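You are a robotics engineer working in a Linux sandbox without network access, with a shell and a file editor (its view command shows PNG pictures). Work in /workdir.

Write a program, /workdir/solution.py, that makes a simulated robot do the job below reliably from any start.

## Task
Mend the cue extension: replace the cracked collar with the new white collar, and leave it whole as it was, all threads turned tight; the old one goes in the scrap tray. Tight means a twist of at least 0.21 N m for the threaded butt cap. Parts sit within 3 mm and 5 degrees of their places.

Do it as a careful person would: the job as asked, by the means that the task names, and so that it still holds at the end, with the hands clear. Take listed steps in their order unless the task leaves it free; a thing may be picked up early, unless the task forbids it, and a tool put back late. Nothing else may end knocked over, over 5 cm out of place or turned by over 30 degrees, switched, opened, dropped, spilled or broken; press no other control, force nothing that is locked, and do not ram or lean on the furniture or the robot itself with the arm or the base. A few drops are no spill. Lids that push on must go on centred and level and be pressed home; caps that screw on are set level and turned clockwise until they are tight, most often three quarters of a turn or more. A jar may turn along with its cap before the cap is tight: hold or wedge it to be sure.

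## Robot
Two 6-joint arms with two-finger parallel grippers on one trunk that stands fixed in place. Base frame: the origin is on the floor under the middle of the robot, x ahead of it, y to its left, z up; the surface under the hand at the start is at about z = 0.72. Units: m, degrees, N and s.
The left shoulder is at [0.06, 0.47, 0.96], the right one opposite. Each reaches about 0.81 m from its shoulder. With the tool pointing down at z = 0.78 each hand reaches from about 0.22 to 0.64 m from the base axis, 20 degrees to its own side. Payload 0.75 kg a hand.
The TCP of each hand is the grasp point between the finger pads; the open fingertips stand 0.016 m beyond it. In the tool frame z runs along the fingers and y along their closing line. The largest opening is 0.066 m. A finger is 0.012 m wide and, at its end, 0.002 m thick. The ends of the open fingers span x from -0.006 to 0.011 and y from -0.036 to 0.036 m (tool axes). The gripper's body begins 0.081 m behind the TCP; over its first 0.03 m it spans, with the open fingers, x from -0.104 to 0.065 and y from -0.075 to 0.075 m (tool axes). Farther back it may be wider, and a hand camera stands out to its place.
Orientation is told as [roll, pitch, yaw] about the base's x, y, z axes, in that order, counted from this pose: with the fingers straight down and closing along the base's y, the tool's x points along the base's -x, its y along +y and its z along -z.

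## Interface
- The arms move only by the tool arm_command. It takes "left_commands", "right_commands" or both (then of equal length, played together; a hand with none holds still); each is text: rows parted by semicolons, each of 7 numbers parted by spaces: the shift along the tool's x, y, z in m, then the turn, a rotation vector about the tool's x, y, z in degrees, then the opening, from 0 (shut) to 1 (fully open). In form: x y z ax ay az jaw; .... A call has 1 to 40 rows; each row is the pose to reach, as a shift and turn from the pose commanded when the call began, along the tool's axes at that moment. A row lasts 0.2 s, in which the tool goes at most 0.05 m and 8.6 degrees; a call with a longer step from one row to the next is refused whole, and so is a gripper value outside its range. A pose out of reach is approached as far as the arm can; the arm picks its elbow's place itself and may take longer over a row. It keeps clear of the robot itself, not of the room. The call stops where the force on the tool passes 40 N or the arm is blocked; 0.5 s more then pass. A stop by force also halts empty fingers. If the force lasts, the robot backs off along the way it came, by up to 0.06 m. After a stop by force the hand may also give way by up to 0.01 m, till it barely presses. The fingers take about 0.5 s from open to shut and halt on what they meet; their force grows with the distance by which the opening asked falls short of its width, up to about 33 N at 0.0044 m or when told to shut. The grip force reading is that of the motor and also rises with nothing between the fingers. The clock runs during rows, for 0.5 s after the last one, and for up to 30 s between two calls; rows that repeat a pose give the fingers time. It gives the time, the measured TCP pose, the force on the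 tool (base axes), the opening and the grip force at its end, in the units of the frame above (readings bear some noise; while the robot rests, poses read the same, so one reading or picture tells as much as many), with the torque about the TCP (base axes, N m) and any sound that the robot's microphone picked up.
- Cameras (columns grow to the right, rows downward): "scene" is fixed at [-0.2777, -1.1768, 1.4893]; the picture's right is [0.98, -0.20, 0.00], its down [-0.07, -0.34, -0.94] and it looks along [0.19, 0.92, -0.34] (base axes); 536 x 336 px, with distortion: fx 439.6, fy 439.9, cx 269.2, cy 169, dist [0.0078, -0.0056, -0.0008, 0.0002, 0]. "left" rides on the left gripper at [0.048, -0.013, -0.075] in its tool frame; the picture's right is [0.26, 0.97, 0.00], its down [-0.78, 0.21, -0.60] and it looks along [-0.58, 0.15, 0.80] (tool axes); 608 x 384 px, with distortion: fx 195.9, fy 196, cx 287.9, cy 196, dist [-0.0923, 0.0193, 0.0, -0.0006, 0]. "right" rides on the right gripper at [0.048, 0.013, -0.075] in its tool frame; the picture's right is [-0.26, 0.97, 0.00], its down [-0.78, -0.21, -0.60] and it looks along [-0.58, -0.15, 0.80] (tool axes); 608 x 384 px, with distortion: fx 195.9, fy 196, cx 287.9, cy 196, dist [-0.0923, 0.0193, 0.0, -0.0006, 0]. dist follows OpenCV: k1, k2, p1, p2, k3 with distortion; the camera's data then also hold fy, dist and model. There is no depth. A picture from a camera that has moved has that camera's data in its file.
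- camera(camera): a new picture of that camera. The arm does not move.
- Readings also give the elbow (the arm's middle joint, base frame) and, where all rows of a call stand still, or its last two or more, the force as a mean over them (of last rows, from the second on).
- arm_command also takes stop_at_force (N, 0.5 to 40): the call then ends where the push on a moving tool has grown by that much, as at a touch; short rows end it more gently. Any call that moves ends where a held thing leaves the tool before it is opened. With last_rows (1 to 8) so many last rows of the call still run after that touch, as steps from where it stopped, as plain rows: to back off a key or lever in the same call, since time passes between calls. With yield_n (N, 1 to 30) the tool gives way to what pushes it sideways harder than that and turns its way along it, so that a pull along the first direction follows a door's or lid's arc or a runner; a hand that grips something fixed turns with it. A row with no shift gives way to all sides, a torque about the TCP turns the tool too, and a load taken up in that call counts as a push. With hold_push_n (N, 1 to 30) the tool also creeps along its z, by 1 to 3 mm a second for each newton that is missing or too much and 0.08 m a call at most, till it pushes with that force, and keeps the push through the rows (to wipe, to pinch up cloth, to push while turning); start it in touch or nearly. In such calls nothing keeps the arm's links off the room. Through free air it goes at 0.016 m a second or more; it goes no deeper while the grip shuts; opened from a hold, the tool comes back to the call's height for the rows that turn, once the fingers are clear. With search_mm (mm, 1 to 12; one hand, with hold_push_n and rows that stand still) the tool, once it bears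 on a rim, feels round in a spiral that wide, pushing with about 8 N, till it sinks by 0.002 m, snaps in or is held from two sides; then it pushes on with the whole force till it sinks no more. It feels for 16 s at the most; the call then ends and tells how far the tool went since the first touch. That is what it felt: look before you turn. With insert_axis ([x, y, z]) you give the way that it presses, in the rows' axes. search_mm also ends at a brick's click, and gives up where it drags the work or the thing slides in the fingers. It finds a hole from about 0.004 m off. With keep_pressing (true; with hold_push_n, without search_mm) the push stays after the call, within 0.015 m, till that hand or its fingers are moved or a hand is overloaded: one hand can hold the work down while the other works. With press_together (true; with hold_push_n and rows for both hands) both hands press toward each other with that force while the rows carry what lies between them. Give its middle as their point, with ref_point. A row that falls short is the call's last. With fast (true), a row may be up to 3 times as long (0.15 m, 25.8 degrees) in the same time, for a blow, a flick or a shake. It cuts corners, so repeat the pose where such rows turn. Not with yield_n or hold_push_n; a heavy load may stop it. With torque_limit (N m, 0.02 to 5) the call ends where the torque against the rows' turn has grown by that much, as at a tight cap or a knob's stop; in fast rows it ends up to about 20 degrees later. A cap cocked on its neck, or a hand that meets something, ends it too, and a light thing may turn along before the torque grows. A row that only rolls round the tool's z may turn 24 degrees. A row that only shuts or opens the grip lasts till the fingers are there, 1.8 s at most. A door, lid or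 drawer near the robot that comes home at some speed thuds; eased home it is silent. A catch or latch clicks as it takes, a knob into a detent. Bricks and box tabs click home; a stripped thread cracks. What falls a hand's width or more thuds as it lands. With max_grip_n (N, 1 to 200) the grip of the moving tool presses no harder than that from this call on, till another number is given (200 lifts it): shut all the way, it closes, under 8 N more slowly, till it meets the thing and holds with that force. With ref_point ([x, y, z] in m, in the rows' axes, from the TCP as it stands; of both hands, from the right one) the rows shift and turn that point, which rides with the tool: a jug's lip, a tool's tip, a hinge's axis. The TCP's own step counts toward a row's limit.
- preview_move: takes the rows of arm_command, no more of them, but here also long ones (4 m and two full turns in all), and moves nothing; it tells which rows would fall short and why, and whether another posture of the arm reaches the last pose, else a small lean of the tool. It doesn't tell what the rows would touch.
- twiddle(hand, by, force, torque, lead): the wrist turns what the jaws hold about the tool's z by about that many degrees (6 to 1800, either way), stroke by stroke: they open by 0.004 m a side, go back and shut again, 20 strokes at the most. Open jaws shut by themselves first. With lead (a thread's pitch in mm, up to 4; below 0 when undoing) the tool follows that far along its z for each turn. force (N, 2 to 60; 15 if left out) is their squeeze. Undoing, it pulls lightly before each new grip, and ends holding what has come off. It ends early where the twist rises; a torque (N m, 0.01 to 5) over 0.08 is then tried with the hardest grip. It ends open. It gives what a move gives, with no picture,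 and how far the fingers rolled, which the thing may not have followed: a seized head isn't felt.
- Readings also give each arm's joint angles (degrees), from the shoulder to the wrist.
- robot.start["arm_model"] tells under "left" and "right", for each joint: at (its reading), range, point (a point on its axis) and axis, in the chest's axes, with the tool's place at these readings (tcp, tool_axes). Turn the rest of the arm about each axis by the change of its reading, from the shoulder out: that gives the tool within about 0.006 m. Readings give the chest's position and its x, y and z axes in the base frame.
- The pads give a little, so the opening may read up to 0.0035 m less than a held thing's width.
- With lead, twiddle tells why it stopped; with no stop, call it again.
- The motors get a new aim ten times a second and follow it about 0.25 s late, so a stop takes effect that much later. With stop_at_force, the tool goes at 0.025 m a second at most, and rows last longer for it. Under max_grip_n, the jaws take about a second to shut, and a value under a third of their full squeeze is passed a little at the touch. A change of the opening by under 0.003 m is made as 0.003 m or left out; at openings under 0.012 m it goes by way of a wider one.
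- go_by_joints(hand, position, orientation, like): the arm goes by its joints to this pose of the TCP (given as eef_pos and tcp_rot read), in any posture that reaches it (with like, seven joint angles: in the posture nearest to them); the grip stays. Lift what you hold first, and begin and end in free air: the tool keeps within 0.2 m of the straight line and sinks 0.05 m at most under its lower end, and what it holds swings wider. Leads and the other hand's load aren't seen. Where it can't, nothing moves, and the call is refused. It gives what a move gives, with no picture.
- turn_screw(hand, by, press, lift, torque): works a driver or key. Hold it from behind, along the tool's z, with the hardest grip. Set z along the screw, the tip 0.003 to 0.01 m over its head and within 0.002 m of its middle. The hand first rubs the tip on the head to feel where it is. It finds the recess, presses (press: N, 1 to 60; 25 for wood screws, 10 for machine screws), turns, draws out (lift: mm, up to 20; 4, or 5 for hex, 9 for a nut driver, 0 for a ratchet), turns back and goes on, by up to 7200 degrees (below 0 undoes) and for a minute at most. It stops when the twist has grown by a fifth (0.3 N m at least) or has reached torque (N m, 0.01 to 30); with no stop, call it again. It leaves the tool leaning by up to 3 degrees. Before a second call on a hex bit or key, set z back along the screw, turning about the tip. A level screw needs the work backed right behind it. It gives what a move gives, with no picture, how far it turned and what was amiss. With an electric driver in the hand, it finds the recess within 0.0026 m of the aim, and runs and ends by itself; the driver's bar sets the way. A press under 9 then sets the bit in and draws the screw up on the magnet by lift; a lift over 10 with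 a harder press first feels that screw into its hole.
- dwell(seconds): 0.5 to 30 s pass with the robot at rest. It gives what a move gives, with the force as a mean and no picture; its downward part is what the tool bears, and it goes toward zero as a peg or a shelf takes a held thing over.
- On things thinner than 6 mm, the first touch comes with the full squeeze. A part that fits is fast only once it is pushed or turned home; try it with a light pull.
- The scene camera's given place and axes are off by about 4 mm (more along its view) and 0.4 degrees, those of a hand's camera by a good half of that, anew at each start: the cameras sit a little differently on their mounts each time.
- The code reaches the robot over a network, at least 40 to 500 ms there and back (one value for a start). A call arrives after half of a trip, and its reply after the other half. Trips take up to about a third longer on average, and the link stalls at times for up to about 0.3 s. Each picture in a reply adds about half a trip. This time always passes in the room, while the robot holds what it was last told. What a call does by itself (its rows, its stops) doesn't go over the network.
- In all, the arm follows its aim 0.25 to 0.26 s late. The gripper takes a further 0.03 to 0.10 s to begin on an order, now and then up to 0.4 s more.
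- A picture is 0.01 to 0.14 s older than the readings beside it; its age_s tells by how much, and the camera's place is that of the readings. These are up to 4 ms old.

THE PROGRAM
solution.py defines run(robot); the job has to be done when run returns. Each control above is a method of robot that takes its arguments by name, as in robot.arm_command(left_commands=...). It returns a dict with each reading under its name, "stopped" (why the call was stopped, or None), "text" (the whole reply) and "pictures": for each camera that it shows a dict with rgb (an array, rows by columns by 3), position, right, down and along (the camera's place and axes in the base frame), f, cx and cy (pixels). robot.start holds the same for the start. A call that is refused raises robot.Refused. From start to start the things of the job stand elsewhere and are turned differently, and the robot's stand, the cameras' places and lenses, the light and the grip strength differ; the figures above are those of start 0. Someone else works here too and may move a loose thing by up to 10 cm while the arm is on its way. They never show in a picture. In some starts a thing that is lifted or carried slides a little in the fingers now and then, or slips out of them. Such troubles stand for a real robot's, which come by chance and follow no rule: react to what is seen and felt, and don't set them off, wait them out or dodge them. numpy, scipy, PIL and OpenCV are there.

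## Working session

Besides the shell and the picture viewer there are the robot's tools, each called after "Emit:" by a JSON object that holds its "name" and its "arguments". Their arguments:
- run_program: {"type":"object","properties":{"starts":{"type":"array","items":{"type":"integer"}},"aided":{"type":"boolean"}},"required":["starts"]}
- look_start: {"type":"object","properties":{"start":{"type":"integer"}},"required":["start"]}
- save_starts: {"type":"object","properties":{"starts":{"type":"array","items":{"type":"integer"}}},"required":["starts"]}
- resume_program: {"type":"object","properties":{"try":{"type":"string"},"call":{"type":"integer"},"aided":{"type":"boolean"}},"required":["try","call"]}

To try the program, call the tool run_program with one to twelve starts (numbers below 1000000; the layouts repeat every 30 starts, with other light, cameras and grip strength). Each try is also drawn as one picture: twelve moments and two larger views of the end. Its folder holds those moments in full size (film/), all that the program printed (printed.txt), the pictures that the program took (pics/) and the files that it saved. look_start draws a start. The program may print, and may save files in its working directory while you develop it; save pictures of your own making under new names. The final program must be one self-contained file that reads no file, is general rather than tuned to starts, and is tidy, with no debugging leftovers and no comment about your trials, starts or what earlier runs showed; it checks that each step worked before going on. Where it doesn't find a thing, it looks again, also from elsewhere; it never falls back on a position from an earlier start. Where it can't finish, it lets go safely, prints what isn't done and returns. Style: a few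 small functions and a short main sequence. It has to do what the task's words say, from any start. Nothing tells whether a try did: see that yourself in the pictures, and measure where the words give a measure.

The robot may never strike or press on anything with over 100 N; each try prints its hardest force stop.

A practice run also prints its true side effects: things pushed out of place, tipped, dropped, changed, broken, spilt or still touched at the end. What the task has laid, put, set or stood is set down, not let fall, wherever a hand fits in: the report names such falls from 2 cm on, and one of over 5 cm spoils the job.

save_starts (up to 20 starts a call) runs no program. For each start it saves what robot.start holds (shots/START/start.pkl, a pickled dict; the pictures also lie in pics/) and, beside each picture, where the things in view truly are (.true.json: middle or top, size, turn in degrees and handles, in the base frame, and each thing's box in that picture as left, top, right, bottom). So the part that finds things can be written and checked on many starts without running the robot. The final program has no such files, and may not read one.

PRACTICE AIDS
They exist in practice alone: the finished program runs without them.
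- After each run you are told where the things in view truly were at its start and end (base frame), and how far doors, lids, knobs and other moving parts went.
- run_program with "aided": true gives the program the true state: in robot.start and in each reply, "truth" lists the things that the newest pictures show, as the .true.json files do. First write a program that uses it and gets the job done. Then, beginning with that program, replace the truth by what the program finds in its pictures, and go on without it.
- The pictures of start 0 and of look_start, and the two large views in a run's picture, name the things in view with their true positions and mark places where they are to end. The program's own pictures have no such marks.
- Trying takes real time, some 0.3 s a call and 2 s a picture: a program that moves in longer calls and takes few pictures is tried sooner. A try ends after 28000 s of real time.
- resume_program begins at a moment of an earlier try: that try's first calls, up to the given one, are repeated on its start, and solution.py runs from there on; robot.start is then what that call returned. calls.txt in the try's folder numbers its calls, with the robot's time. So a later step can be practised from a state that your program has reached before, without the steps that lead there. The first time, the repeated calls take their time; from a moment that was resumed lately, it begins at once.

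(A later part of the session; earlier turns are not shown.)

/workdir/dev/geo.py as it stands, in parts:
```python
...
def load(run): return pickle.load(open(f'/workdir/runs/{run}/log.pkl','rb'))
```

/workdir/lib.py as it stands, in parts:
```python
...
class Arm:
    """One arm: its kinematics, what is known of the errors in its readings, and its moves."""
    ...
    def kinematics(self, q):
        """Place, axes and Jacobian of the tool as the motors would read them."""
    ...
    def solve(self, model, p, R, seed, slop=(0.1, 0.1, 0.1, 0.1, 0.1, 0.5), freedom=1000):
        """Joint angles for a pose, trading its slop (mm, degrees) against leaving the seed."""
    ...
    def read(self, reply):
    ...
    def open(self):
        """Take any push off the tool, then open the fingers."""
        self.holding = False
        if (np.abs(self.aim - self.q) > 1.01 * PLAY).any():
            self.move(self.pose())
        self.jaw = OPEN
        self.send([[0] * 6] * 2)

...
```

```bash
cd /workdir; sed -n 330,400p runs/009_start86/printed.txt | cut -c1-250; ls runs/009_start86; cat dev/geo.py; cat dev/crop.py; python3 - <<'E'
import pickle
L=pickle.load(open('runs/009_start86/log.pkl','rb'))
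for i in (61,564,565,566,438,404):
    print(i,L[i][1]); print(L[i][2]['text'][:1500]); print()
E
```

```text
  #576 STOP stopped in row 6 (left hand): the force on the tool passed its limit at 42 N (the readings are from after the stop); the commanded pose is now the measured one 
Trying again: stopped in row 6 (left hand): the force on the tool passed its limit at 42 N (the readings are from after the stop); the commanded pose is now the measured one
#576 PUT_ON bumper
#579   jump [ 5.59 -6.03 -5.41] [-0.02 -0.38 -0.67]
#579  spot [290.77 121.43   1.1 ] 1.00 1.00  TRUE [297. 111.   0.] t0
#582   jump [ 1.29 -1.67 -0.92] [ 0.07 -0.14 -0.02]
#582  measure [291.79 121.25  -0.69] 1.00 1.00  TRUE [297. 111.   0.] t0
#584  measure [292.84 120.67  -1.36] 1.00 1.00  TRUE [297. 111.   0.] t0
#584   settle x0 [-0.4  -0.1   0.56]
#585   shut 0.0239
#585  grasped [ 4.31  0.   19.53] q [ 56.  34. 109.   1.  29.  -1.]
#587  hold [ 1.7   0.38 24.25] lean 10.0 0.60 at [295.16 118.89  23.83]  TRUE [297. 112.  30.] t0
#587 slide_on left lean 10.0
#590  hold [ 1.94  0.4  24.11] lean 10.0 0.57 at [409.99  71.61 171.23]  TRUE [413.  62. 176.] t1
#592   settle x2 [-0.07 -0.01 -0.71]
#593  hold [ 3.85 -0.13 19.75] lean 10.0 0.88 at [407.9   72.33 167.29]  TRUE [413.  61. 168.] t0
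#600   settle x7 [ 0.08 -0.39  1.82]
#601   press z 169.1 [0.14 0.42 0.95] F 4.2
#602   press z 167.8 [0.21 0.24 4.66] F 6.5
#603   press z 167.7 [0.34 0.11 8.58] F 12.8
#604   press z 167.6 [ 0.31  0.13 12.44] F 16.0
#607  measure [409.41  71.87 148.06] 1.00 0.95  TRUE [415.  60. 149.] t0
#607 PUT_ON bumper
#610  spot [409.55  71.9  148.48] 1.00 0.93  TRUE [415.  60. 149.] t0
The cue extension is mended.
calls.txt
film
film.png
log.pkl
pics
printed.txt
solution.py
import numpy as np, cv2, pickle
from scipy.spatial.transform import Rotation as Rot
R0=np.diag([-1.,1,-1])
def rpy(r): return Rot.from_euler('xyz',r,degrees=True).as_matrix()@R0
def camR(p): return np.array([p['right'],p['down'],p['along']]).T
def projc(p,X):
    x=X[...,0]/X[...,2]; y=X[...,1]/X[...,2]; k1,k2,p1,p2,k3=p['dist']; r2=x*x+y*y
    g=1+k1*r2+k2*r2*r2+k3*r2**3
    return np.stack([p['f']*(x*g+2*p1*x*y+p2*(r2+2*x*x))+p['cx'],p['fy']*(y*g+p1*(r2+2*y*y)+2*p2*x*y)+p['cy']],-1)
def proj(p,X,R=None,c=None):
    R=camR(p) if R is None else R; c=p['position'] if c is None else c
    return projc(p,(np.asarray(X)-c)@R)
def circ(c,r,n=48):
    a=np.linspace(0,2*np.pi,n); return np.array(c)+r*np.stack([np.cos(a),np.sin(a),0*a],1)
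def load(run): return pickle.load(open(f'/workdir/runs/{run}/log.pkl','rb'))
import sys; sys.path.insert(0,'/workdir/dev')
from geo import *
# crop.py run cols scale x0 x1 y0 y1 call...
L=load(sys.argv[1]); cols=int(sys.argv[2]); sc=float(sys.argv[3]); x0,x1,y0,y1=map(int,sys.argv[4:8]); ims=[]
for i in map(int,sys.argv[8:]):
    p=list(L[i][2]['pictures'].values())[0]; im=p['rgb'][::-1,::-1]
    im=cv2.resize(im[y0:y1,x0:x1],None,fx=sc,fy=sc,interpolation=cv2.INTER_CUBIC); cv2.putText(im,str(i),(5,20),0,.6,(255,255,0),2); ims.append(im)
while len(ims)%cols: ims.append(ims[0]*0)
cv2.imwrite('/tmp/m.png',np.vstack([np.hstack(ims[i:i+cols]) for i in range(0,len(ims),cols)])[...,::-1])
61 {'left_commands': '0.000000 0.000000 0.000000 0.000000 0.000000 -19.997314 0.000000;0.000000 0.000000 0.000000 0.000000 0.000000 -39.994628 0.000000;0.000000 0.000000 0.000000 0.000000 0.000000 -59.991943 0.000000;0.000000 0.000000 0.000000 0.000000 0.000000 -79.989257 0.000000;0.000000 0.000000 0.000000 0.000000 0.000000 -99.986571 0.000000;0.000000 0.000000 0.000000 0.000000 0.000000 -119.983885 0.000000;0.000000 0.000000 0.000000 0.000000 0.000000 -139.981199 0.000000;0.000000 0.000000 0.000000 0.000000 0.000000 -159.978514 0.000000;0.000000 0.000000 0.000000 0.000000 0.000000 -179.975828 0.000000;0.000000 0.000000 0.000000 0.000000 0.000000 -199.973142 0.000000;0.000000 0.000000 0.000000 0.000000 0.000000 -219.970456 0.000000;0.000000 0.000000 0.000000 0.000000 0.000000 -239.967770 0.000000;0.000000 0.000000 0.000000 0.000000 0.000000 -259.965085 0.000000;0.000000 0.000000 0.000000 0.000000 0.000000 -279.962399 0.000000;0.000000 0.000000 0.000000 0.000000 0.000000 -299.959713 0.000000;0.000000 0.000000 0.000000 0.000000 0.000000 -319.957027 0.000000'}
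t: 97.3
left_eef_pos: [0.417, 0.0652, 0.8647]
left_tcp_rot: [1.1, -2.0, 111.0]
left_ft_force: [-1.7, 1.6, 2.8]
left_wrist_torque: [-0.06, -0.12, -0.03]
left_gripper_width: 0.0295
left_gripper_force: 29.8
left_joint angles: [48.5, 45.1, 0.0, 57.5, 0.4, 79.6, 159.4]
left_elbow: [0.2291, 0.2789, 1.13]
right_eef_pos: [0.2593, -0.3329, 1.0541]
right_tcp_rot: [-0.4, -1.0, 34.9]
right_ft_force: [0.2, -0.3, -0.4]
right_wrist_torque: [0.03, -0.03, -0.03]
right_gripper_width: 0.0659
right_gripper_force: 0.1
right_joint angles: [34.8, -22.9, 0.0, 113.9, -0.4, 87.9, -0.1]
right_elbow: [0.009, -0.5051, 1.26]
left joints allow a turn about the tool's z of: [330.0, -10.0]
chest position: [0.0, 0.0001, 0.9602]
chest axes: [[1.0, 0.0, 0.0001], [0.0, 1.0, 0.0], [-0.0001, 0.0, 1.0]]

564 {'left_commands': '0.000000 0.000000 0.000000 0.000000 0.000000 7.988192 0.000000;0.000000 0.000000 0.000000 0.000000 0.000000 15.976384 0.000000;0.000000 0.000000 0.000000 0.000000 0.000000 23.964575 0.000000;0.000000 0.000000 0.000000 0.000000 0.000000 31.952767 0.000000;0.000000 0.000000 0.000000 0.000000 0.000000 39.940959 0.000000;0.000000 0.000000 0.000000 0.000000 0.000000 47.929151 0.000000;0.000000 0.000000 0.000000 0.000000 0.000000 55.917342 0.000000;0.000000 0.000000 0.000000 0.000000 0.000000 63.905534 0.000000;0.000000 0.000000 0.000000 0.000000 0.000000 71.893726 0.000000;0.000000 0.000000 0.000000 0.000000 0.000000 79.881918 0.000000;0.000000 0.000000 0.000000 0.000000 0.000000 87.870110 0.000000;0.000000 0.000000 0.000000 0.000000 0.000000 95.858301 0.000000;0.000000 0.000000 0.000000 0.000000 0.000000 103.846493 0.000000;0.000000 0.000000 0.000000 0.000000 0.000000 111.834685 0.000000;0.000000 0.000000 0.000000 0.000000 0.000000 119.822877 0.000000;0.000000 0.000000 0.000000 0.000000 0.000000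 127.811068 0.000000;0.000000 0.000000 0.000000 0.000000 0.000000 135.799260 0.000000;0.000000 0.000000 0.000000 0.000000 0.000000 143.787452 0.000000;0.000000 0.000000 0.000000 0.000000 0.000000 151.775644 0.000000;0.000000 0.000000 0.000000 0.000000 0.000000 159.763836 0.000000;0.000000 0.000000 0.000000 0.000000 0.000000 167.752027 0.000000;0.000000 0.000000 0.000000 0.000000 0.000000 175.740219 0.000000;0.000000 0.000000 0.000000 0.000000 0.000000 183.728411 0.000000;0.000000 0.000000 0.000000 0.000000 0.000000 191.716603 0.000000;0.000000 0.000000 0.000000 0.000000 0.000000 199.704794 0.000000;0.000000 0.000000 0.000000 0.000000 0.000000 207.692986 0.000000;0.000000 0.000000 0.000000 0.000000 0.000000 215.681178 0.000000;0.000000 0.000000 0.000000 0.000000 0.000000 223.669370 0.000000;0.000000 0.000000 0.000000 0.000000 0.000000 231.657562 0.000000;0.000000 0.000000 0.000000 0.000000 0.000000 239.645753 0.000000;0.000000 0.000000 0.000000 0.000000 0.000000 247.633945 0.000000;0.000000 0.000000 0.000000 0.000000 0.000000 255.622137 0.000000;0.000000 0.000000 0.000000 0.000000 0.000000 263.610329 0.000000;0.000000 0.000000 0.000000 0.000000 0.000000 271.598520 0.000000;0.000000 0.000000 0.000000 0.000000 0.000000 279.586712 0.000000;0.000000 0.000000 0.000000 0.000000 0.000000 287.574904 0.000000;0.000000 0.000000 0.000000 0.000000 0.000000 295.563096 0.000000;0.000000 0.000000 0.000000 0.000000 0.000000 303.551288 0.000000;0.000000 0.000000 0.000000 0.000000 0.000000 311.539479 0.000000;0.000000 0.000000 0.000000 0.000000 0.000000 319.527671 0.000000', 'torque_limit': 0.1}
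t: 977.1
left_eef_pos: [0.4165, 0.0671, 0.8623]
left_tcp_rot: [-1.5, 1.7, -84.1]
left_ft_force: [3.0, -2.7, 4.0]
left_wrist_torque: [-0.16, -0.08, -0.25]
left_gripper_width: 0.0302
left_gripper_force: 32.5
left_joint angles: [48.4, 44.8, 0.0, 58.5, 0.2, 79.0, -35.8]
left_elbow: [0.228, 0.2801, 1.1309]
right_eef_pos: [0.2631, -0.3399, 1.0473]
right_tcp_rot: [-2.7, -2.3, 36.6]
right_ft_force: [-0.1, 0.7, -0.3]
right_wrist_torque: [-0.01, 0.04, 0.02]
right_gripper_width: 0.0529
right_gripper_force: 0.0
right_joint angles: [34.8, -23.9, 0.0, 116.1, -2.7, 85.5, -1.6]
right_elbow: [0.005, -0.508, 1.258]
left joints allow a turn about the tool's z of: [140.0, -210.0]
chest position: [-0.0002, 0.0002, 0.9602]
chest axes: [[1.0, 0.0, 0.0002], [0.0, 1.0, -0.0001], [-0.0002, 0.0001, 1.0]]
stopped in row 26 (left hand): the torque grew by the amount asked; the commanded pose is now the measured one

565 {'left_commands': '0.000000 0.000000 0.000000 0.000000 0.000000 2.000000 0.000000'}
t: 978.3
left_eef_pos: [0.4164, 0.0672, 0.8624]
left_tcp_rot: [-1.5, 1.7, -84.0]
left_ft_force: [0.7, 0.5, 0.2]
left_wrist_torque: [-0.12, -0.21, 0.07]
left_gripper_width: 0.0301
left_gripper_force: 32.5
left_joint angles: [48.4, 44.8, 0.0, 58.5, 0.2, 79.0, -35.6]
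left_elbow: [0.228, 0.2801, 1.1309]
right_eef_pos: [0.2631, -0.3399, 1.0473]
right_tcp_rot: [-2.7, -2.3, 36.6]
right_ft_force: [-0.1, 0.1, 0.2]
right_wrist_torque: [0.01, -0.02, -0.01]
right_gripper_width: 0.0529
right_gripper_force: 0.0
right_joint angles: [34.8, -23.9, 0.0, 116.1, -2.7, 85.5, -1.6]
right_elbow: [0.005, -0.508, 1.258]
left joints allow a turn about the tool's z of: [140.0, -210.0]
chest position: [-0.0001, 0.0001, 0.9602]
chest axes: [[1.0, 0.0, 0.0001], [0.0, 1.0, -0.0001], [-0.0001, 0.0001, 1.0]]

566 {'left_commands': '0.000000 0.000000 0.000000 0.000000 0.000000 2.000000 0.000000'}
t: 979.5
left_eef_pos: [0.4164, 0.0672, 0.8624]
left_tcp_rot: [-1.5, 1.7, -84.0]
left_ft_force: [-1.0, -0.1, 0.2]
left_wrist_torque: [0.05, -0.15, 0.38]
left_gripper_width: 0.0301
left_gripper_force: 32.5
left_joint angles: [48.4, 44.8, 0.0, 58.5, 0.2, 79.0, -35.7]
left_elbow: [0.228, 0.2801, 1.1309]
right_eef_pos: [0.2631, -0.3399, 1.0473]
right_tcp_rot: [-2.7, -2.3, 36.6]
right_ft_force: [0.0, 0.2, 1.0]
right_wrist_torque: [-0.01, -0.01, 0.01]
right_gripper_width: 0.0529
right_gripper_force: 0.0
right_joint angles: [34.8, -23.9, 0.0, 116.1, -2.7, 85.5, -1.6]
right_elbow: [0.005, -0.508, 1.258]
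left joints allow a turn about the tool's z of: [130.0, -210.0]
chest position: [0.0, 0.0001, 0.9602]
chest axes: [[1.0, 0.0, 0.0], [0.0, 1.0, 0.0], [0.0, 0.0, 1.0]]

438 {'left_commands': '0.000000 0.000000 0.000000 0.000000 0.000000 0.000000 0.000000;0.000000 0.000000 0.000000 0.000000 0.000000 0.000000 0.000000;0.000000 0.000000 0.000000 0.000000 0.000000 0.000000 0.000000', 'hold_push_n': 8, 'search_mm': 5, 'insert_axis': [np.float64(0.17856806687992818), np.float64(-5.017546795496105e-05), np.float64(0.983927559819923)]}
t: 731.0
left_eef_pos: [0.4167, 0.0654, 0.8444]
left_tcp_rot: [-0.5, -8.0, -47.9]
left_ft_force: [-1.8, 0.9, 2.0]
left_mean force: [-2.5, 2.86, 7.03]
left_wrist_torque: [-0.23, -0.32, 0.0]
left_gripper_width: 0.03
left_gripper_force: 32.4
left_joint angles: [48.4, 38.8, 0.0, 73.6, 0.5, 59.7, 0.2]
left_elbow: [0.2159, 0.2951, 1.156]
right_eef_pos: [0.2631, -0.34, 1.0473]
right_tcp_rot: [-2.7, -2.3, 36.5]
right_ft_force: [0.1, -0.1, 0.3]
right_mean force: [0.05, -0.1, -0.01]
right_wrist_torque: [0.03, 0.0, 0.02]
right_gripper_width: 0.0529
right_gripper_force: 0.0
right_joint angles: [34.8, -23.9, 0.0, 116.1, -2.7, 85.5, -1.5]
right_elbow: [0.005, -0.508, 1.258]
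left joints allow a turn about the tool's z of: [170.0, -170.0]
the left tool went since the first touch: [-0.0005, 0.0007, -0.0127]
chest position: [-0.0001, 0.0001, 0.9602]
chest axes: [[1.0, 0.0, 0.0001], [0.0, 1.0, 0.0], [-0.0001, 0.0, 1.0]]
stopped in row 3 (left hand): it sank and bears again, or is held from two sides; the commanded pose is now the measured one

404 {'left_commands': '0.000000 0.000000 0.000000 0.000000 0.000000 0.000000 0.000000;0.000000 0.000000 0.000000 0.000000 0.000000 0.000000 0.000000;0.000000 0.000000 0.000000 0.000000 0.000000 0.000000 0.000000', 'hold_push_n': 8, 'search_mm': 5, 'insert_axis': [np.float64(0.1823921629499562), np.float64(0.0023947264636425313), np.float64(0.9832229473418532)]}
t: 674.0
left_eef_pos: [0.4164, 0.0659, 0.8208]
left_tcp_rot: [-0.6, -8.8, -47.9]
left_ft_force: [1.3, -1.1, 3.3]
left_mean force: [1.1, -1.07, 3.47]
left_wrist_torque: [0.21, 0.12, -0.02]
left_gripper_width: 0.0295
left_gripper_force: 33.3
left_joint angles: [48.4, 40.2, 0.0, 76.0, 0.6, 55.0, 0.1]
left_elbow: [0.2191, 0.291, 1.1511]
right_eef_pos: [0.2631, -0.3399, 1.0473]
right_tcp_rot: [-2.7, -2.3, 36.5]
right_ft_force: [0.3, -0.7, 0.0]
right_mean force: [0.12, 0.04, 0.01]
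right_wrist_torque: [0.03, -0.02, -0.06]
right_gripper_width: 0.0529
right_gripper_force: 0.1
right_joint angles: [34.8, -23.9, 0.0, 116.1, -2.7, 85.5, -1.5]
right_elbow: [0.005, -0.508, 1.258]
left joints allow a turn about the tool's z of: [170.0, -170.0]
chest position: [0.0, 0.0001, 0.9602]
chest axes: [[1.0, 0.0, 0.0], [0.0, 1.0, 0.0001], [0.0, -0.0001, 1.0]]
```

```bash
cd /workdir; sed -n 560,570p runs/009_start86/calls.txt | cut -c1-160; cat > solution.py <<'E'
import numpy as np
def run(robot):
    def roll(a,n=1,**k):
        r=robot.arm_command(left_commands=';'.join('0 0 0 0 0 %f 0'%(a*(i+1)/n) for i in range(n)),**k)
        print('%5.1f q6 %.2f yaw %.2f T %.3f Fz %.1f z %.4f'%(a,r['left_joint angles'][6],r['left_tcp_rot'][2],r['left_wrist_torque'][2],r['left_ft_force'][2],r['left_eef_pos'][2]),r['stopped'], [l for l in r['text'].split('\n') if 'sound' in l or 'hear' in l])
        return r
    roll(120,15,torque_limit=.1)
    for i in range(4): roll(10,4)
    for i in range(80):
        r=roll(1)
        if r['left_wrist_torque'][2]>0.42: break
    print('undo')
    for i in range(12): r=roll(-1)
    print('again with limit, 2 deg rows')
    roll(-10,4)
    roll(60,30,torque_limit=.1)
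    for i in range(10):
        r=roll(1)
        if r['left_wrist_torque'][2]>0.42: break
    print('undo')
    for i in range(14): r=roll(-1)
E
```

```text
560 964.2 s arm_command
561 965.5 s arm_command
562 967.6 s arm_command
563 969.0 s arm_command
564 977.1 s arm_command
565 978.3 s arm_command
566 979.5 s arm_command
567 981.1 s arm_command
568 982.6 s arm_command
569 985.4 s arm_command
570 985.8 s camera
```

Emit:
{"name": "resume_program", "arguments": {"try": "009_start86", "call": 563, "aided": true}}

```text
start 86: the program ran to its end; ended at 1061 s after 73 calls; force stops 0; side effects: ce cap is still touched; picture: runs/010_start86/film.png
truly, at the start (base frame, m): white collar middle [0.372, 0.143, 0.729], turned 125.0 degrees; silver trim ring middle [0.415, 0.06, 0.788], turned -90.0 degrees; red wooden sleeve middle [0.415, 0.06, 0.807], turned -90.0 degrees; brass balance weight middle [0.415, 0.06, 0.828], turned -90.0 degrees; blue inlay ring middle [0.415, 0.06, 0.84], turned -90.0 degrees; threaded butt cap middle [0.415, 0.06, 0.855], turned -90.0 degrees; cracked collar middle [0.415, 0.06, 0.774], turned -90.0 degrees; scrap tray top [0.455, -0.1, 0.724], turned -90.0 degrees; orange scrap tray middle [0.455, -0.1, 0.732], turned -90.0 degrees
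truly, at the end (base frame, m): white collar middle [0.415, 0.06, 0.774], turned 107.0 degrees; silver trim ring middle [0.415, 0.06, 0.788], turned -85.0 degrees; red wooden sleeve middle [0.415, 0.06, 0.807], turned -85.0 degrees; brass balance weight middle [0.415, 0.06, 0.828], turned -156.0 degrees; blue inlay ring middle [0.415, 0.06, 0.84], turned -118.0 degrees; threaded butt cap middle [0.415, 0.06, 0.855], turned -108.0 degrees; cracked collar middle [0.462, -0.098, 0.733], turned -133.0 degrees; scrap tray top [0.455, -0.1, 0.724], turned -90.0 degrees; orange scrap tray middle [0.455, -0.1, 0.732], turned -90.0 degrees; cue extension leaflet middle [0.645, 0.052, 0.853], turned -90.0 degrees; red tape gun middle [0.364, 0.465, 0.749], turned 0.0 degrees
truly, parts that move: brown carton right bottom flap turns from 90 (shut) to 0 (open) degrees: -0 at the start, -0 to -0 on the way, -0 at the end; brown carton right wall turns from 90 (shut) to 0 (open) degrees: 2 at the start, 2 to 2 on the way, 2 at the end; brown carton right top flap turns from 90 (shut) to 0 (open) degrees: -0 at the start, -0 to -0 on the way, -0 at the end
.060 Fz 4.9 z 0.8621 None []
  1.0 q6 -29.80 yaw -78.20 T 0.070 Fz 4.2 z 0.8621 None []
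  1.0 q6 -30.80 yaw -79.20 T 0.040 Fz 4.5 z 0.8621 None []
  1.0 q6 -31.10 yaw -79.40 T 0.170 Fz 2.4 z 0.8622 None []
  1.0 q6 -31.10 yaw -79.50 T 0.350 Fz 2.5 z 0.8622 None []
  1.0 q6 -31.20 yaw -79.50 T 0.490 Fz 3.8 z 0.8622 None []
undo
 -1.0 q6 -31.30 yaw -79.60 T 0.340 Fz 3.6 z 0.8622 None []
 -1.0 q6 -31.30 yaw -79.70 T 0.240 Fz 4.5 z 0.8622 None []
 -1.0 q6 -31.30 yaw -79.60 T 0.060 Fz 3.7 z 0.8622 None []
 -1.0 q6 -31.30 yaw -79.60 T -0.060 Fz 5.2 z 0.8622 None []
 -1.0 q6 -30.80 yaw -79.20 T -0.180 Fz 5.4 z 0.8622 None []
 -1.0 q6 -29.60 yaw -78.10 T -0.180 Fz 0.9 z 0.8622 None []
 -1.0 q6 -28.80 yaw -77.30 T -0.230 Fz 4.2 z 0.8621 None []
 -1.0 q6 -28.30 yaw -76.70 T -0.280 Fz 3.0 z 0.8621 None []
 -1.0 q6 -27.40 yaw -75.90 T -0.310 Fz 4.2 z 0.8621 None []
 -1.0 q6 -26.50 yaw -74.90 T -0.300 Fz 8.5 z 0.8622 None []
 -1.0 q6 -25.80 yaw -74.30 T -0.350 Fz 10.0 z 0.8621 None []
 -1.0 q6 -25.10 yaw -73.60 T -0.420 Fz 8.0 z 0.8621 None []
again with limit, 2 deg rows
-10.0 q6 -17.00 yaw -65.60 T -0.760 Fz 3.5 z 0.8621 None []
 60.0 q6 -21.50 yaw -70.00 T -0.060 Fz 2.8 z 0.8619 stopped in row 6 (left hand): the torque grew by the amount asked; the commanded pose is now the measured one []
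  1.0 q6 -21.50 yaw -70.00 T 0.070 Fz 0.7 z 0.8619 None []
  1.0 q6 -21.60 yaw -70.10 T 0.220 Fz 0.9 z 0.8619 None []
  1.0 q6 -22.00 yaw -70.50 T 0.290 Fz 0.8 z 0.8619 None []
  1.0 q6 -22.90 yaw -71.40 T 0.320 Fz -0.4 z 0.8620 None []
  1.0 q6 -23.50 yaw -72.00 T 0.370 Fz 0.4 z 0.8619 None []
  1.0 q6 -24.00 yaw -72.50 T 0.450 Fz 0.5 z 0.8619 None []
undo
 -1.0 q6 -24.30 yaw -72.70 T 0.290 Fz -0.2 z 0.8620 None []
 -1.0 q6 -24.30 yaw -72.80 T 0.140 Fz 1.7 z 0.8619 None []
 -1.0 q6 -24.30 yaw -72.80 T 0.020 Fz 0.7 z 0.8619 None []
 -1.0 q6 -24.30 yaw -72.80 T -0.160 Fz 0.5 z 0.8619 None []
 -1.0 q6 -24.10 yaw -72.70 T -0.310 Fz 0.1 z 0.8619 None []
 -1.0 q6 -24.00 yaw -72.60 T -0.430 Fz 0.4 z 0.8619 None []
 -1.0 q6 -23.50 yaw -72.10 T -0.540 Fz 3.6 z 0.8619 None []
 -1.0 q6 -22.70 yaw -71.30 T -0.640 Fz -0.2 z 0.8620 None []
 -1.0 q6 -22.20 yaw -70.80 T -0.630 Fz 0.7 z 0.8619 None []
 -1.0 q6 -21.40 yaw -70.00 T -0.720 Fz 1.5 z 0.8619 None []
 -1.0 q6 -20.70 yaw -69.20 T -0.720 Fz 0.9 z 0.8619 None []
 -1.0 q6 -19.70 yaw -68.30 T -0.750 Fz 1.0 z 0.8619 None []
 -1.0 q6 -19.00 yaw -67.50 T -0.770 Fz 1.6 z 0.8619 None []
 -1.0 q6 -17.30 yaw -65.80 T -0.690 Fz 2.1 z 0.8619 None []
```

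```bash
cd /workdir; head -30 runs/010_start86/printed.txt; grep -n "twist\|tight" -i runs/00*/printed.txt | head; ls runs/007_start26 runs/008_start56; grep -n " T \|torque" runs/007_start26/printed.txt runs/008_start56/printed.txt | head -60
```

```text
120.0 q6 40.30 yaw -8.20 T 0.020 Fz 4.2 z 0.8627 None []
 10.0 q6 30.00 yaw -18.40 T 0.080 Fz 3.3 z 0.8627 None []
 10.0 q6 20.10 yaw -28.30 T 0.020 Fz 5.0 z 0.8627 None []
 10.0 q6 9.90 yaw -38.50 T 0.040 Fz 4.9 z 0.8627 None []
 10.0 q6 0.20 yaw -48.20 T 0.060 Fz 1.9 z 0.8626 None []
  1.0 q6 -0.70 yaw -49.10 T 0.060 Fz 3.1 z 0.8626 None []
  1.0 q6 -2.00 yaw -50.40 T 0.050 Fz 3.4 z 0.8626 None []
  1.0 q6 -2.90 yaw -51.30 T 0.060 Fz 3.2 z 0.8623 None []
  1.0 q6 -3.90 yaw -52.20 T 0.040 Fz 1.9 z 0.8623 None []
  1.0 q6 -4.70 yaw -53.10 T 0.080 Fz 7.9 z 0.8623 None []
  1.0 q6 -6.10 yaw -54.50 T -0.010 Fz 3.1 z 0.8623 None []
  1.0 q6 -7.20 yaw -55.60 T 0.020 Fz 3.6 z 0.8623 None []
  1.0 q6 -7.80 yaw -56.10 T 0.040 Fz 3.9 z 0.8623 None []
  1.0 q6 -8.90 yaw -57.20 T 0.030 Fz 4.8 z 0.8623 None []
  1.0 q6 -9.90 yaw -58.20 T 0.000 Fz 1.5 z 0.8623 None []
  1.0 q6 -10.70 yaw -59.10 T 0.110 Fz 2.6 z 0.8623 None []
  1.0 q6 -11.80 yaw -60.20 T 0.050 Fz 8.6 z 0.8622 None []
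  1.0 q6 -12.80 yaw -61.10 T 0.050 Fz 9.1 z 0.8622 None []
  1.0 q6 -13.70 yaw -62.00 T 0.040 Fz 9.6 z 0.8622 None []
  1.0 q6 -14.70 yaw -63.10 T 0.080 Fz 4.3 z 0.8622 None []
  1.0 q6 -16.00 yaw -64.30 T 0.030 Fz 4.7 z 0.8622 None []
  1.0 q6 -17.00 yaw -65.30 T 0.060 Fz 5.8 z 0.8622 None []
  1.0 q6 -17.90 yaw -66.20 T 0.060 Fz 4.4 z 0.8622 None []
  1.0 q6 -18.80 yaw -67.10 T 0.000 Fz 3.9 z 0.8622 None []
  1.0 q6 -19.80 yaw -68.20 T 0.040 Fz 5.8 z 0.8622 None []
  1.0 q6 -20.80 yaw -69.10 T 0.050 Fz 5.2 z 0.8622 None []
  1.0 q6 -21.70 yaw -70.10 T 0.090 Fz 4.3 z 0.8622 None []
  1.0 q6 -22.80 yaw -71.20 T 0.080 Fz 5.1 z 0.8622 None []
  1.0 q6 -24.00 yaw -72.40 T 0.090 Fz 4.4 z 0.8622 None []
  1.0 q6 -24.90 yaw -73.30 T 0.100 Fz 4.5 z 0.8621 None []
runs/007_start26:
calls.txt
film
film.png
log.pkl
pics
printed.txt
solution.py

runs/008_start56:
calls.txt
film
film.png
log.pkl
pics
printed.txt
solution.py
runs/007_start26/printed.txt:32:  roll 150 -149.64226647329562 q6 -150.0 T 0.02 F [-0.3  1.1  2.8] w 0.0526 
runs/007_start26/printed.txt:36:  roll -100 99.10851396902444 q6 -51.0 T -0.06 F [-11.5  13.1   1.1] w 0.0294 
runs/007_start26/printed.txt:39:  roll -100 100.30402055277804 q6 49.0 T -0.02 F [ 1.  -1.9  7.4] w 0.0294 
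runs/007_start26/printed.txt:42:  roll -100 99.96005797574696 q6 149.0 T -0.04 F [-0.7  0.3  4.1] w 0.0294 
runs/007_start26/printed.txt:50:  roll 300 -300.1033793358555 q6 -150.0 T 0.04 F [ 12.3 -13.1  -2.6] w 0.0525 
runs/007_start26/printed.txt:55:  roll -100 99.26529371148183 q6 -51.0 T -0.1 F [-7.8  8.9  4.8] w 0.0301 
runs/007_start26/printed.txt:58:  roll -100 100.08750952152334 q6 49.0 T -0.06 F [-6.8  7.1  5.5] w 0.0301 
runs/007_start26/printed.txt:61:  roll -100 99.82691863103238 q6 149.0 T -0.04 F [-10.   11.2   0.1] w 0.0301 
runs/007_start26/printed.txt:69:  roll 300 -299.7555695626917 q6 -151.0 T 0.01 F [  8.5 -10.5   0. ] w 0.053 
runs/007_start26/printed.txt:80:  roll -100 99.28795773618334 q6 -52.0 T -0.06 F [ 8.2 -8.9  4. ] w 0.0307 
runs/007_start26/printed.txt:83:  roll -100 100.07877676527451 q6 48.0 T -0.04 F [ 8.2 -9.7  3.1] w 0.0307 
runs/007_start26/printed.txt:86:  roll -100 99.95976722034823 q6 148.0 T -0.04 F [ 3.6 -2.3  0.3] w 0.0307 
runs/007_start26/printed.txt:94:  roll 300 -299.7446439566531 q6 -151.0 T 0.0 F [ 11.7 -13.7  -0.6] w 0.0528 
runs/007_start26/printed.txt:100:  roll -100 99.405291305632 q6 -52.0 T -0.07 F [-11.7  13.    0.3] w 0.0298 
runs/007_start26/printed.txt:103:  roll -100 100.07886548328813 q6 48.0 T -0.07 F [-10.1  10.6   0.3] w 0.0296 
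runs/007_start26/printed.txt:106:  roll -100 99.87884590378192 q6 148.0 T -0.05 F [-7.2  7.2  1.6] w 0.0296 
runs/007_start26/printed.txt:114:  roll 300 -299.59520101834994 q6 -152.0 T 0.01 F [ 7.2 -8.3 -0.8] w 0.0525 
runs/007_start26/printed.txt:125:  roll -100 99.50419631258674 q6 -52.0 T -0.1 F [-5.9  7.5  4.6] w 0.0298 
runs/007_start26/printed.txt:128:  roll -100 100.05832183203225 q6 48.0 T -0.03 F [-8.8  9.4  1.3] w 0.0296 
runs/007_start26/printed.txt:131:  roll -100 99.62757166959165 q6 147.0 T 0.01 F [-3.5  3.4  1.5] w 0.0296 
runs/007_start26/printed.txt:139:  roll 300 -300.0257703510494 q6 -152.0 T 0.01 F [ 0.7 -1.2  2.7] w 0.0526 
runs/007_start26/printed.txt:148:  roll -100 97.7889947569613 q6 -54.0 T 0.01 F [ 4.  -3.4  1.5] w 0.0 stopped in row 5 (left hand): the held thing left the tool; 
runs/007_start26/printed.txt:151:  roll -100 99.35829702291667 q6 45.0 T -0.03 F [-1.3  3.5 -0.7] w 0.0 
runs/007_start26/printed.txt:154:  roll -100 100.25384784447554 q6 145.0 T -0.02 F [ 3.9 -2.9  0.8] w 0.0 
runs/007_start26/printed.txt:160:  roll 150 -149.74159768907654 q6 -1.0 T 0.01 F [ 4.1  0.4 -5.1] w 0.0 
runs/008_start56/printed.txt:38:  roll 159.72600467854892 -159.4883467234645 q6 -160.0 T 0.0 F [ 8.1 -9.5 -4.1] w 0.0528 
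runs/008_start56/printed.txt:45:  roll -3 1.4663848633365435 q6 -159.0 T -0.18 F [ 0.2 -0.9  1.9] w 0.0302 
runs/008_start56/printed.txt:46:  roll -3 2.857256641557028 q6 -156.0 T -0.15 F [ 0.9 -1.6  2.2] w 0.0299 
runs/008_start56/printed.txt:47:  roll -3 2.4690123481636275 q6 -153.0 T -0.29 F [ 4.8 -5.4  5.7] w 0.0296 
runs/008_start56/printed.txt:48:  roll -3 2.8160873905248653 q6 -150.0 T -0.34 F [ 3.8 -4.4  5.7] w 0.0294 
runs/008_start56/printed.txt:49:  roll -3 2.807231774220667 q6 -148.0 T -0.4 F [ 2.8 -3.2  6.1] w 0.0294 
runs/008_start56/printed.txt:50:  roll -3 3.6704569762208004 q6 -144.0 T -0.24 F [ 8.7 -9.7  7.5] w 0.0294 
runs/008_start56/printed.txt:51:  roll -302 303.1326462458875 q6 159.0 T -0.02 F [ 0.5 -1.6  5.8] w 0.0294 
runs/008_start56/printed.txt:57:  roll 319.386255619994 -318.8922827321969 q6 -160.0 T -0.01 F [  9.5 -10.6  -2.3] w 0.0525 
runs/008_start56/printed.txt:62:  roll -320 319.40500471385195 q6 160.0 T -0.01 F [-11.5  10.9   0.4] w 0.0296 
runs/008_start56/printed.txt:68:  roll 319.8365652978122 -319.1675478104668 q6 -159.0 T 0.03 F [ 4.7 -4.9 -3.8] w 0.0525 
runs/008_start56/printed.txt:73:  roll -320 319.46960189096075 q6 160.0 T -0.04 F [ 2.5 -2.8  1.1] w 0.0299 
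runs/008_start56/printed.txt:79:  roll 320.3079194949522 -319.67366237083485 q6 -159.0 T -0.02 F [ 10.3 -12.   -1.1] w 0.0525 
runs/008_start56/printed.txt:87:  roll -320 319.4977982264758 q6 160.0 T -0.05 F [-7.1  8.1  1. ] w 0.0299 
runs/008_start56/printed.txt:93:  roll 320.4592096342825 -319.94893519679357 q6 -159.0 T 0.0 F [ 1.  -0.4 -2.5] w 0.0528 
runs/008_start56/printed.txt:97:  roll -320 319.41791022141854 q6 160.0 T 0.02 F [-0.6  0.7  0.6] w 0.0302 
runs/008_start56/printed.txt:102:  roll 160 -159.60843187315018 q6 1.0 T -0.02 F [  9.5 -10.7  -1.6] w 0.0302 
```

```bash
cd /workdir; python3 - <<'E'
import pickle
L=pickle.load(open('runs/009_start86/log.pkl','rb'))
for i in (53,57,66,76,85,96,105,518,522,531,540,549,559,570,610):
    for t in L[i][2].get('truth') or []:
        if 'butt cap' in t['name']: print(i,{k:v for k,v in t.items() if k!='box'})
E
```

```text
53 {'name': 'threaded butt cap', 'centre': [0.415, 0.06, 0.855], 'size': [0.032, 0.03, 0.02], 'yaw': -90.0, 'tilt': 0, 'foot_top_z': [0.845, 0.865]}
57 {'name': 'threaded butt cap', 'centre': [0.415, 0.06, 0.855], 'size': [0.032, 0.03, 0.02], 'yaw': -90.0, 'tilt': 0, 'foot_top_z': [0.845, 0.865]}
66 {'name': 'threaded butt cap', 'centre': [0.415, 0.06, 0.856], 'size': [0.032, 0.03, 0.02], 'yaw': -140.0, 'tilt': 0, 'foot_top_z': [0.846, 0.866]}
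76 {'name': 'threaded butt cap', 'centre': [0.415, 0.06, 0.857], 'size': [0.032, 0.03, 0.02], 'yaw': -180.0, 'tilt': 0, 'foot_top_z': [0.847, 0.867]}
85 {'name': 'threaded butt cap', 'centre': [0.415, 0.06, 0.858], 'size': [0.032, 0.03, 0.02], 'yaw': 144.0, 'tilt': 0, 'foot_top_z': [0.848, 0.868]}
96 {'name': 'threaded butt cap', 'centre': [0.415, 0.06, 0.859], 'size': [0.032, 0.03, 0.02], 'yaw': 106.0, 'tilt': 0, 'foot_top_z': [0.849, 0.869]}
105 {'name': 'threaded butt cap', 'centre': [0.418, 0.06, 0.906], 'size': [0.032, 0.03, 0.02], 'yaw': -93.0, 'tilt': 0, 'foot_top_z': [0.896, 0.916]}
518 {'name': 'threaded butt cap', 'centre': [0.415, 0.06, 0.86], 'size': [0.032, 0.03, 0.02], 'yaw': -87.0, 'tilt': 0, 'foot_top_z': [0.85, 0.87]}
522 {'name': 'threaded butt cap', 'centre': [0.415, 0.06, 0.86], 'size': [0.032, 0.03, 0.02], 'yaw': -87.0, 'tilt': 0, 'foot_top_z': [0.85, 0.87]}
531 {'name': 'threaded butt cap', 'centre': [0.415, 0.06, 0.859], 'size': [0.032, 0.03, 0.02], 'yaw': -45.0, 'tilt': 0, 'foot_top_z': [0.849, 0.869]}
540 {'name': 'threaded butt cap', 'centre': [0.415, 0.06, 0.858], 'size': [0.032, 0.03, 0.02], 'yaw': 0.0, 'tilt': 0, 'foot_top_z': [0.848, 0.868]}
549 {'name': 'threaded butt cap', 'centre': [0.415, 0.06, 0.856], 'size': [0.032, 0.03, 0.02], 'yaw': 41.0, 'tilt': 0, 'foot_top_z': [0.846, 0.866]}
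559 {'name': 'threaded butt cap', 'centre': [0.415, 0.06, 0.855], 'size': [0.032, 0.03, 0.02], 'yaw': 82.0, 'tilt': 0, 'foot_top_z': [0.845, 0.865]}
570 {'name': 'threaded butt cap', 'centre': [0.415, 0.06, 0.855], 'size': [0.032, 0.03, 0.02], 'yaw': -111.0, 'tilt': 0, 'foot_top_z': [0.845, 0.865]}
610 {'name': 'threaded butt cap', 'centre': [0.415, 0.06, 0.855], 'size': [0.032, 0.03, 0.02], 'yaw': -111.0, 'tilt': 0, 'foot_top_z': [0.845, 0.865]}
```

```bash
cd /workdir; cat > solution.py <<'E'
import numpy as np
def run(robot):
    r=robot.start
    print(r['left_eef_pos'],r['left_ft_force'])
    for f in (10,14,18,22,26,30):
        r=robot.arm_command(left_commands=';'.join(['0 0 0 0 0 0 0']*8),hold_push_n=f,insert_axis=[0.1736,0,0.985])
        print(f,r['left_eef_pos'],r['left_tcp_rot'],r['left_ft_force'],r.get('left_mean force'),r['left_gripper_width'],r['stopped'],r['text'].split('\n')[-3:])
    r=robot.arm_command(left_commands='0 0 0 0 0 0 .8;0 0 0 0 0 0 .8')
    print(r['left_eef_pos'],r['left_ft_force'])
    r=robot.camera(camera='left')
    print([t for t in r['truth'] if 'ump' in t['name']])
E
```

```text
(no output)
```

Emit:
{"name": "resume_program", "arguments": {"try": "009_start86", "call": 602, "aided": true}}

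```text
start 86: the program ran to its end; ended at 1053 s after 8 calls; force stops 1, the hardest at 42 N; side effects: none; picture: runs/011_start86/film.png
truly, at the start (base frame, m): white collar middle [0.372, 0.143, 0.729], turned 125.0 degrees; silver trim ring middle [0.415, 0.06, 0.788], turned -90.0 degrees; red wooden sleeve middle [0.415, 0.06, 0.807], turned -90.0 degrees; brass balance weight middle [0.415, 0.06, 0.828], turned -90.0 degrees; blue inlay ring middle [0.415, 0.06, 0.84], turned -90.0 degrees; threaded butt cap middle [0.415, 0.06, 0.855], turned -90.0 degrees; cracked collar middle [0.415, 0.06, 0.774], turned -90.0 degrees; scrap tray top [0.455, -0.1, 0.724], turned -90.0 degrees; orange scrap tray middle [0.455, -0.1, 0.732], turned -90.0 degrees
truly, at the end (base frame, m): white collar middle [0.415, 0.06, 0.774], turned 107.0 degrees; silver trim ring middle [0.415, 0.06, 0.788], turned -85.0 degrees; red wooden sleeve middle [0.415, 0.06, 0.807], turned -85.0 degrees; brass balance weight middle [0.415, 0.06, 0.828], turned -157.0 degrees; blue inlay ring middle [0.415, 0.06, 0.84], turned -118.0 degrees; threaded butt cap middle [0.415, 0.06, 0.855], turned -111.0 degrees; push-on bumper middle [0.415, 0.06, 0.876], turned -88.0 degrees; cracked collar middle [0.462, -0.098, 0.733], turned -133.0 degrees; scrap tray top [0.455, -0.1, 0.724], turned -90.0 degrees; orange scrap tray middle [0.455, -0.1, 0.732], turned -90.0 degrees; cue extension leaflet middle [0.645, 0.052, 0.853], turned -90.0 degrees; red tape gun middle [0.364, 0.465, 0.749], turned 0.0 degrees
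[0.4166, 0.0654, 0.8868] [-4.0, 3.8, 6.4]
10 [0.4167, 0.0653, 0.8867] [-0.4, -8.5, -48.3] [-5.8, 4.9, 12.0] [-3.14, 3.64, 12.43] 0.0267 None ['chest position: [-0.0003, 0.0002, 0.9602]', 'chest axes: [[1.0, 0.0, 0.0003], [0.0, 1.0, -0.0001], [-0.0003, 0.0001, 1.0]]', 'stops so far: 1, the hardest at 42 N']
14 [0.4168, 0.0652, 0.8865] [-0.4, -8.6, -48.3] [-4.5, 5.3, 14.3] [-3.69, 4.27, 16.31] 0.0267 None ['chest position: [-0.0004, 0.0003, 0.9602]', 'chest axes: [[1.0, 0.0, 0.0004], [0.0, 1.0, -0.0002], [-0.0004, 0.0002, 1.0]]', 'stops so far: 1, the hardest at 42 N']
18 [0.4165, 0.0656, 0.8854] [-0.3, -8.8, -48.3] [-7.1, 7.0, 20.6] [-4.88, 5.82, 18.65] 0.0267 None ['chest axes: [[1.0, 0.0, 0.0005], [0.0, 1.0, -0.0002], [-0.0005, 0.0002, 1.0]]', 'heard: snap', 'stops so far: 1, the hardest at 42 N']
22 [0.4174, 0.0652, 0.8842] [-0.3, -9.2, -48.4] [-7.2, 7.6, 22.5] [-6.6, 7.59, 22.97] 0.0267 None ['chest position: [-0.0005, 0.0003, 0.9602]', 'chest axes: [[1.0, 0.0, 0.0006], [0.0, 1.0, -0.0003], [-0.0006, 0.0003, 1.0]]', 'stops so far: 1, the hardest at 42 N']
26 [0.4189, 0.0633, 0.8804] [-0.2, -10.1, -48.8] [-8.0, 9.9, 28.6] [-8.18, 9.48, 25.23] 0.026 None ['chest position: [-0.0005, 0.0003, 0.9602]', 'chest axes: [[1.0, 0.0, 0.0006], [0.0, 1.0, -0.0002], [-0.0006, 0.0002, 1.0]]', 'stops so far: 1, the hardest at 42 N']
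30 [0.4191, 0.0632, 0.8802] [-0.2, -10.3, -48.7] [-11.1, 11.4, 32.4] [-9.33, 10.85, 33.07] 0.026 None ['chest position: [-0.0008, 0.0002, 0.9599]', 'chest axes: [[1.0, 0.0, 0.0008], [0.0, 1.0, -0.0003], [-0.0008, 0.0003, 1.0]]', 'stops so far: 1, the hardest at 42 N']
[0.4176, 0.067, 0.8531] [-0.1, 0.1, 2.6]
[{'name': 'push-on bumper', 'centre': [0.415, 0.06, 0.876], 'size': [0.028, 0.028, 0.018], 'yaw': -88.0, 'tilt': 0, 'foot_top_z': [0.867, 0.885]}]
```

```bash
cd /workdir; cat > dev/t5.py <<'E'
import sys; sys.path.insert(0,'/workdir'); sys.path.insert(0,'/workdir/dev')
from lib import *
from geo import load
np.set_printoptions(precision=2,suppress=True,linewidth=200)
L=load('009_start86')
class Rb: start=L[0][2]
a=Arm(Rb,'left')
X=[];Y=[]
for i in range(2,len(L)):
    n,k,o=L[i]
    if n!='arm_command' or 'left_commands' not in k or len(k)>1 or o['stopped']: continue
    a.read(L[i-1][2]); q0=a.q; p,R,J0=a.kinematics(q0); w0=np.r_[L[i-1][2]['left_ft_force'],L[i-1][2]['left_wrist_torque']]
    a.read(o); q1=a.q; J1=a.kinematics(q1)[2]; w1=np.r_[o['left_ft_force'],o['left_wrist_torque']]
    row=np.array(k['left_commands'].split(';')[-1].split(),float)
    if np.linalg.norm(row[:3])>.012 or np.linalg.norm(row[3:6])>3: continue
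    dq=np.linalg.solve(J0,np.r_[R@row[:3],R@np.radians(row[3:6])])
    X.append(dq-(q1-q0)); Y.append(J1.T@w1-J0.T@w0)
X=np.array(X);Y=np.array(Y); print(len(X))
for j in range(6): print(j,-(X[:,j]@Y[:,j])/(X[:,j]@X[:,j]),np.corrcoef(X[:,j],Y[:,j])[0,1],np.degrees(X[:,j].std()))
E
python3 dev/t5.py
```

```text
Traceback (most recent call last):
  File "/workdir/dev/t5.py", line 12, in <module>
    a.read(L[i-1][2]); q0=a.q; p,R,J0=a.kinematics(q0); w0=np.r_[L[i-1][2]['left_ft_force'],L[i-1][2]['left_wrist_torque']]
    ~~~~~~^^^^^^^^^^^
  File "/workdir/lib.py", line 437, in read
    R = Rotation.from_euler("xyz", reply[side + "_tcp_rot"], degrees=True).as_matrix()
                                   ~~~~~^^^^^^^^^^^^^^^^^^^
KeyError: 'left_tcp_rot'
```

```bash
cd /workdir; python3 dev/crop.py 009_start86 3 1 0 608 0 384 14 16 22 572 575 582 584 587 590
```

```text
(no output)
```

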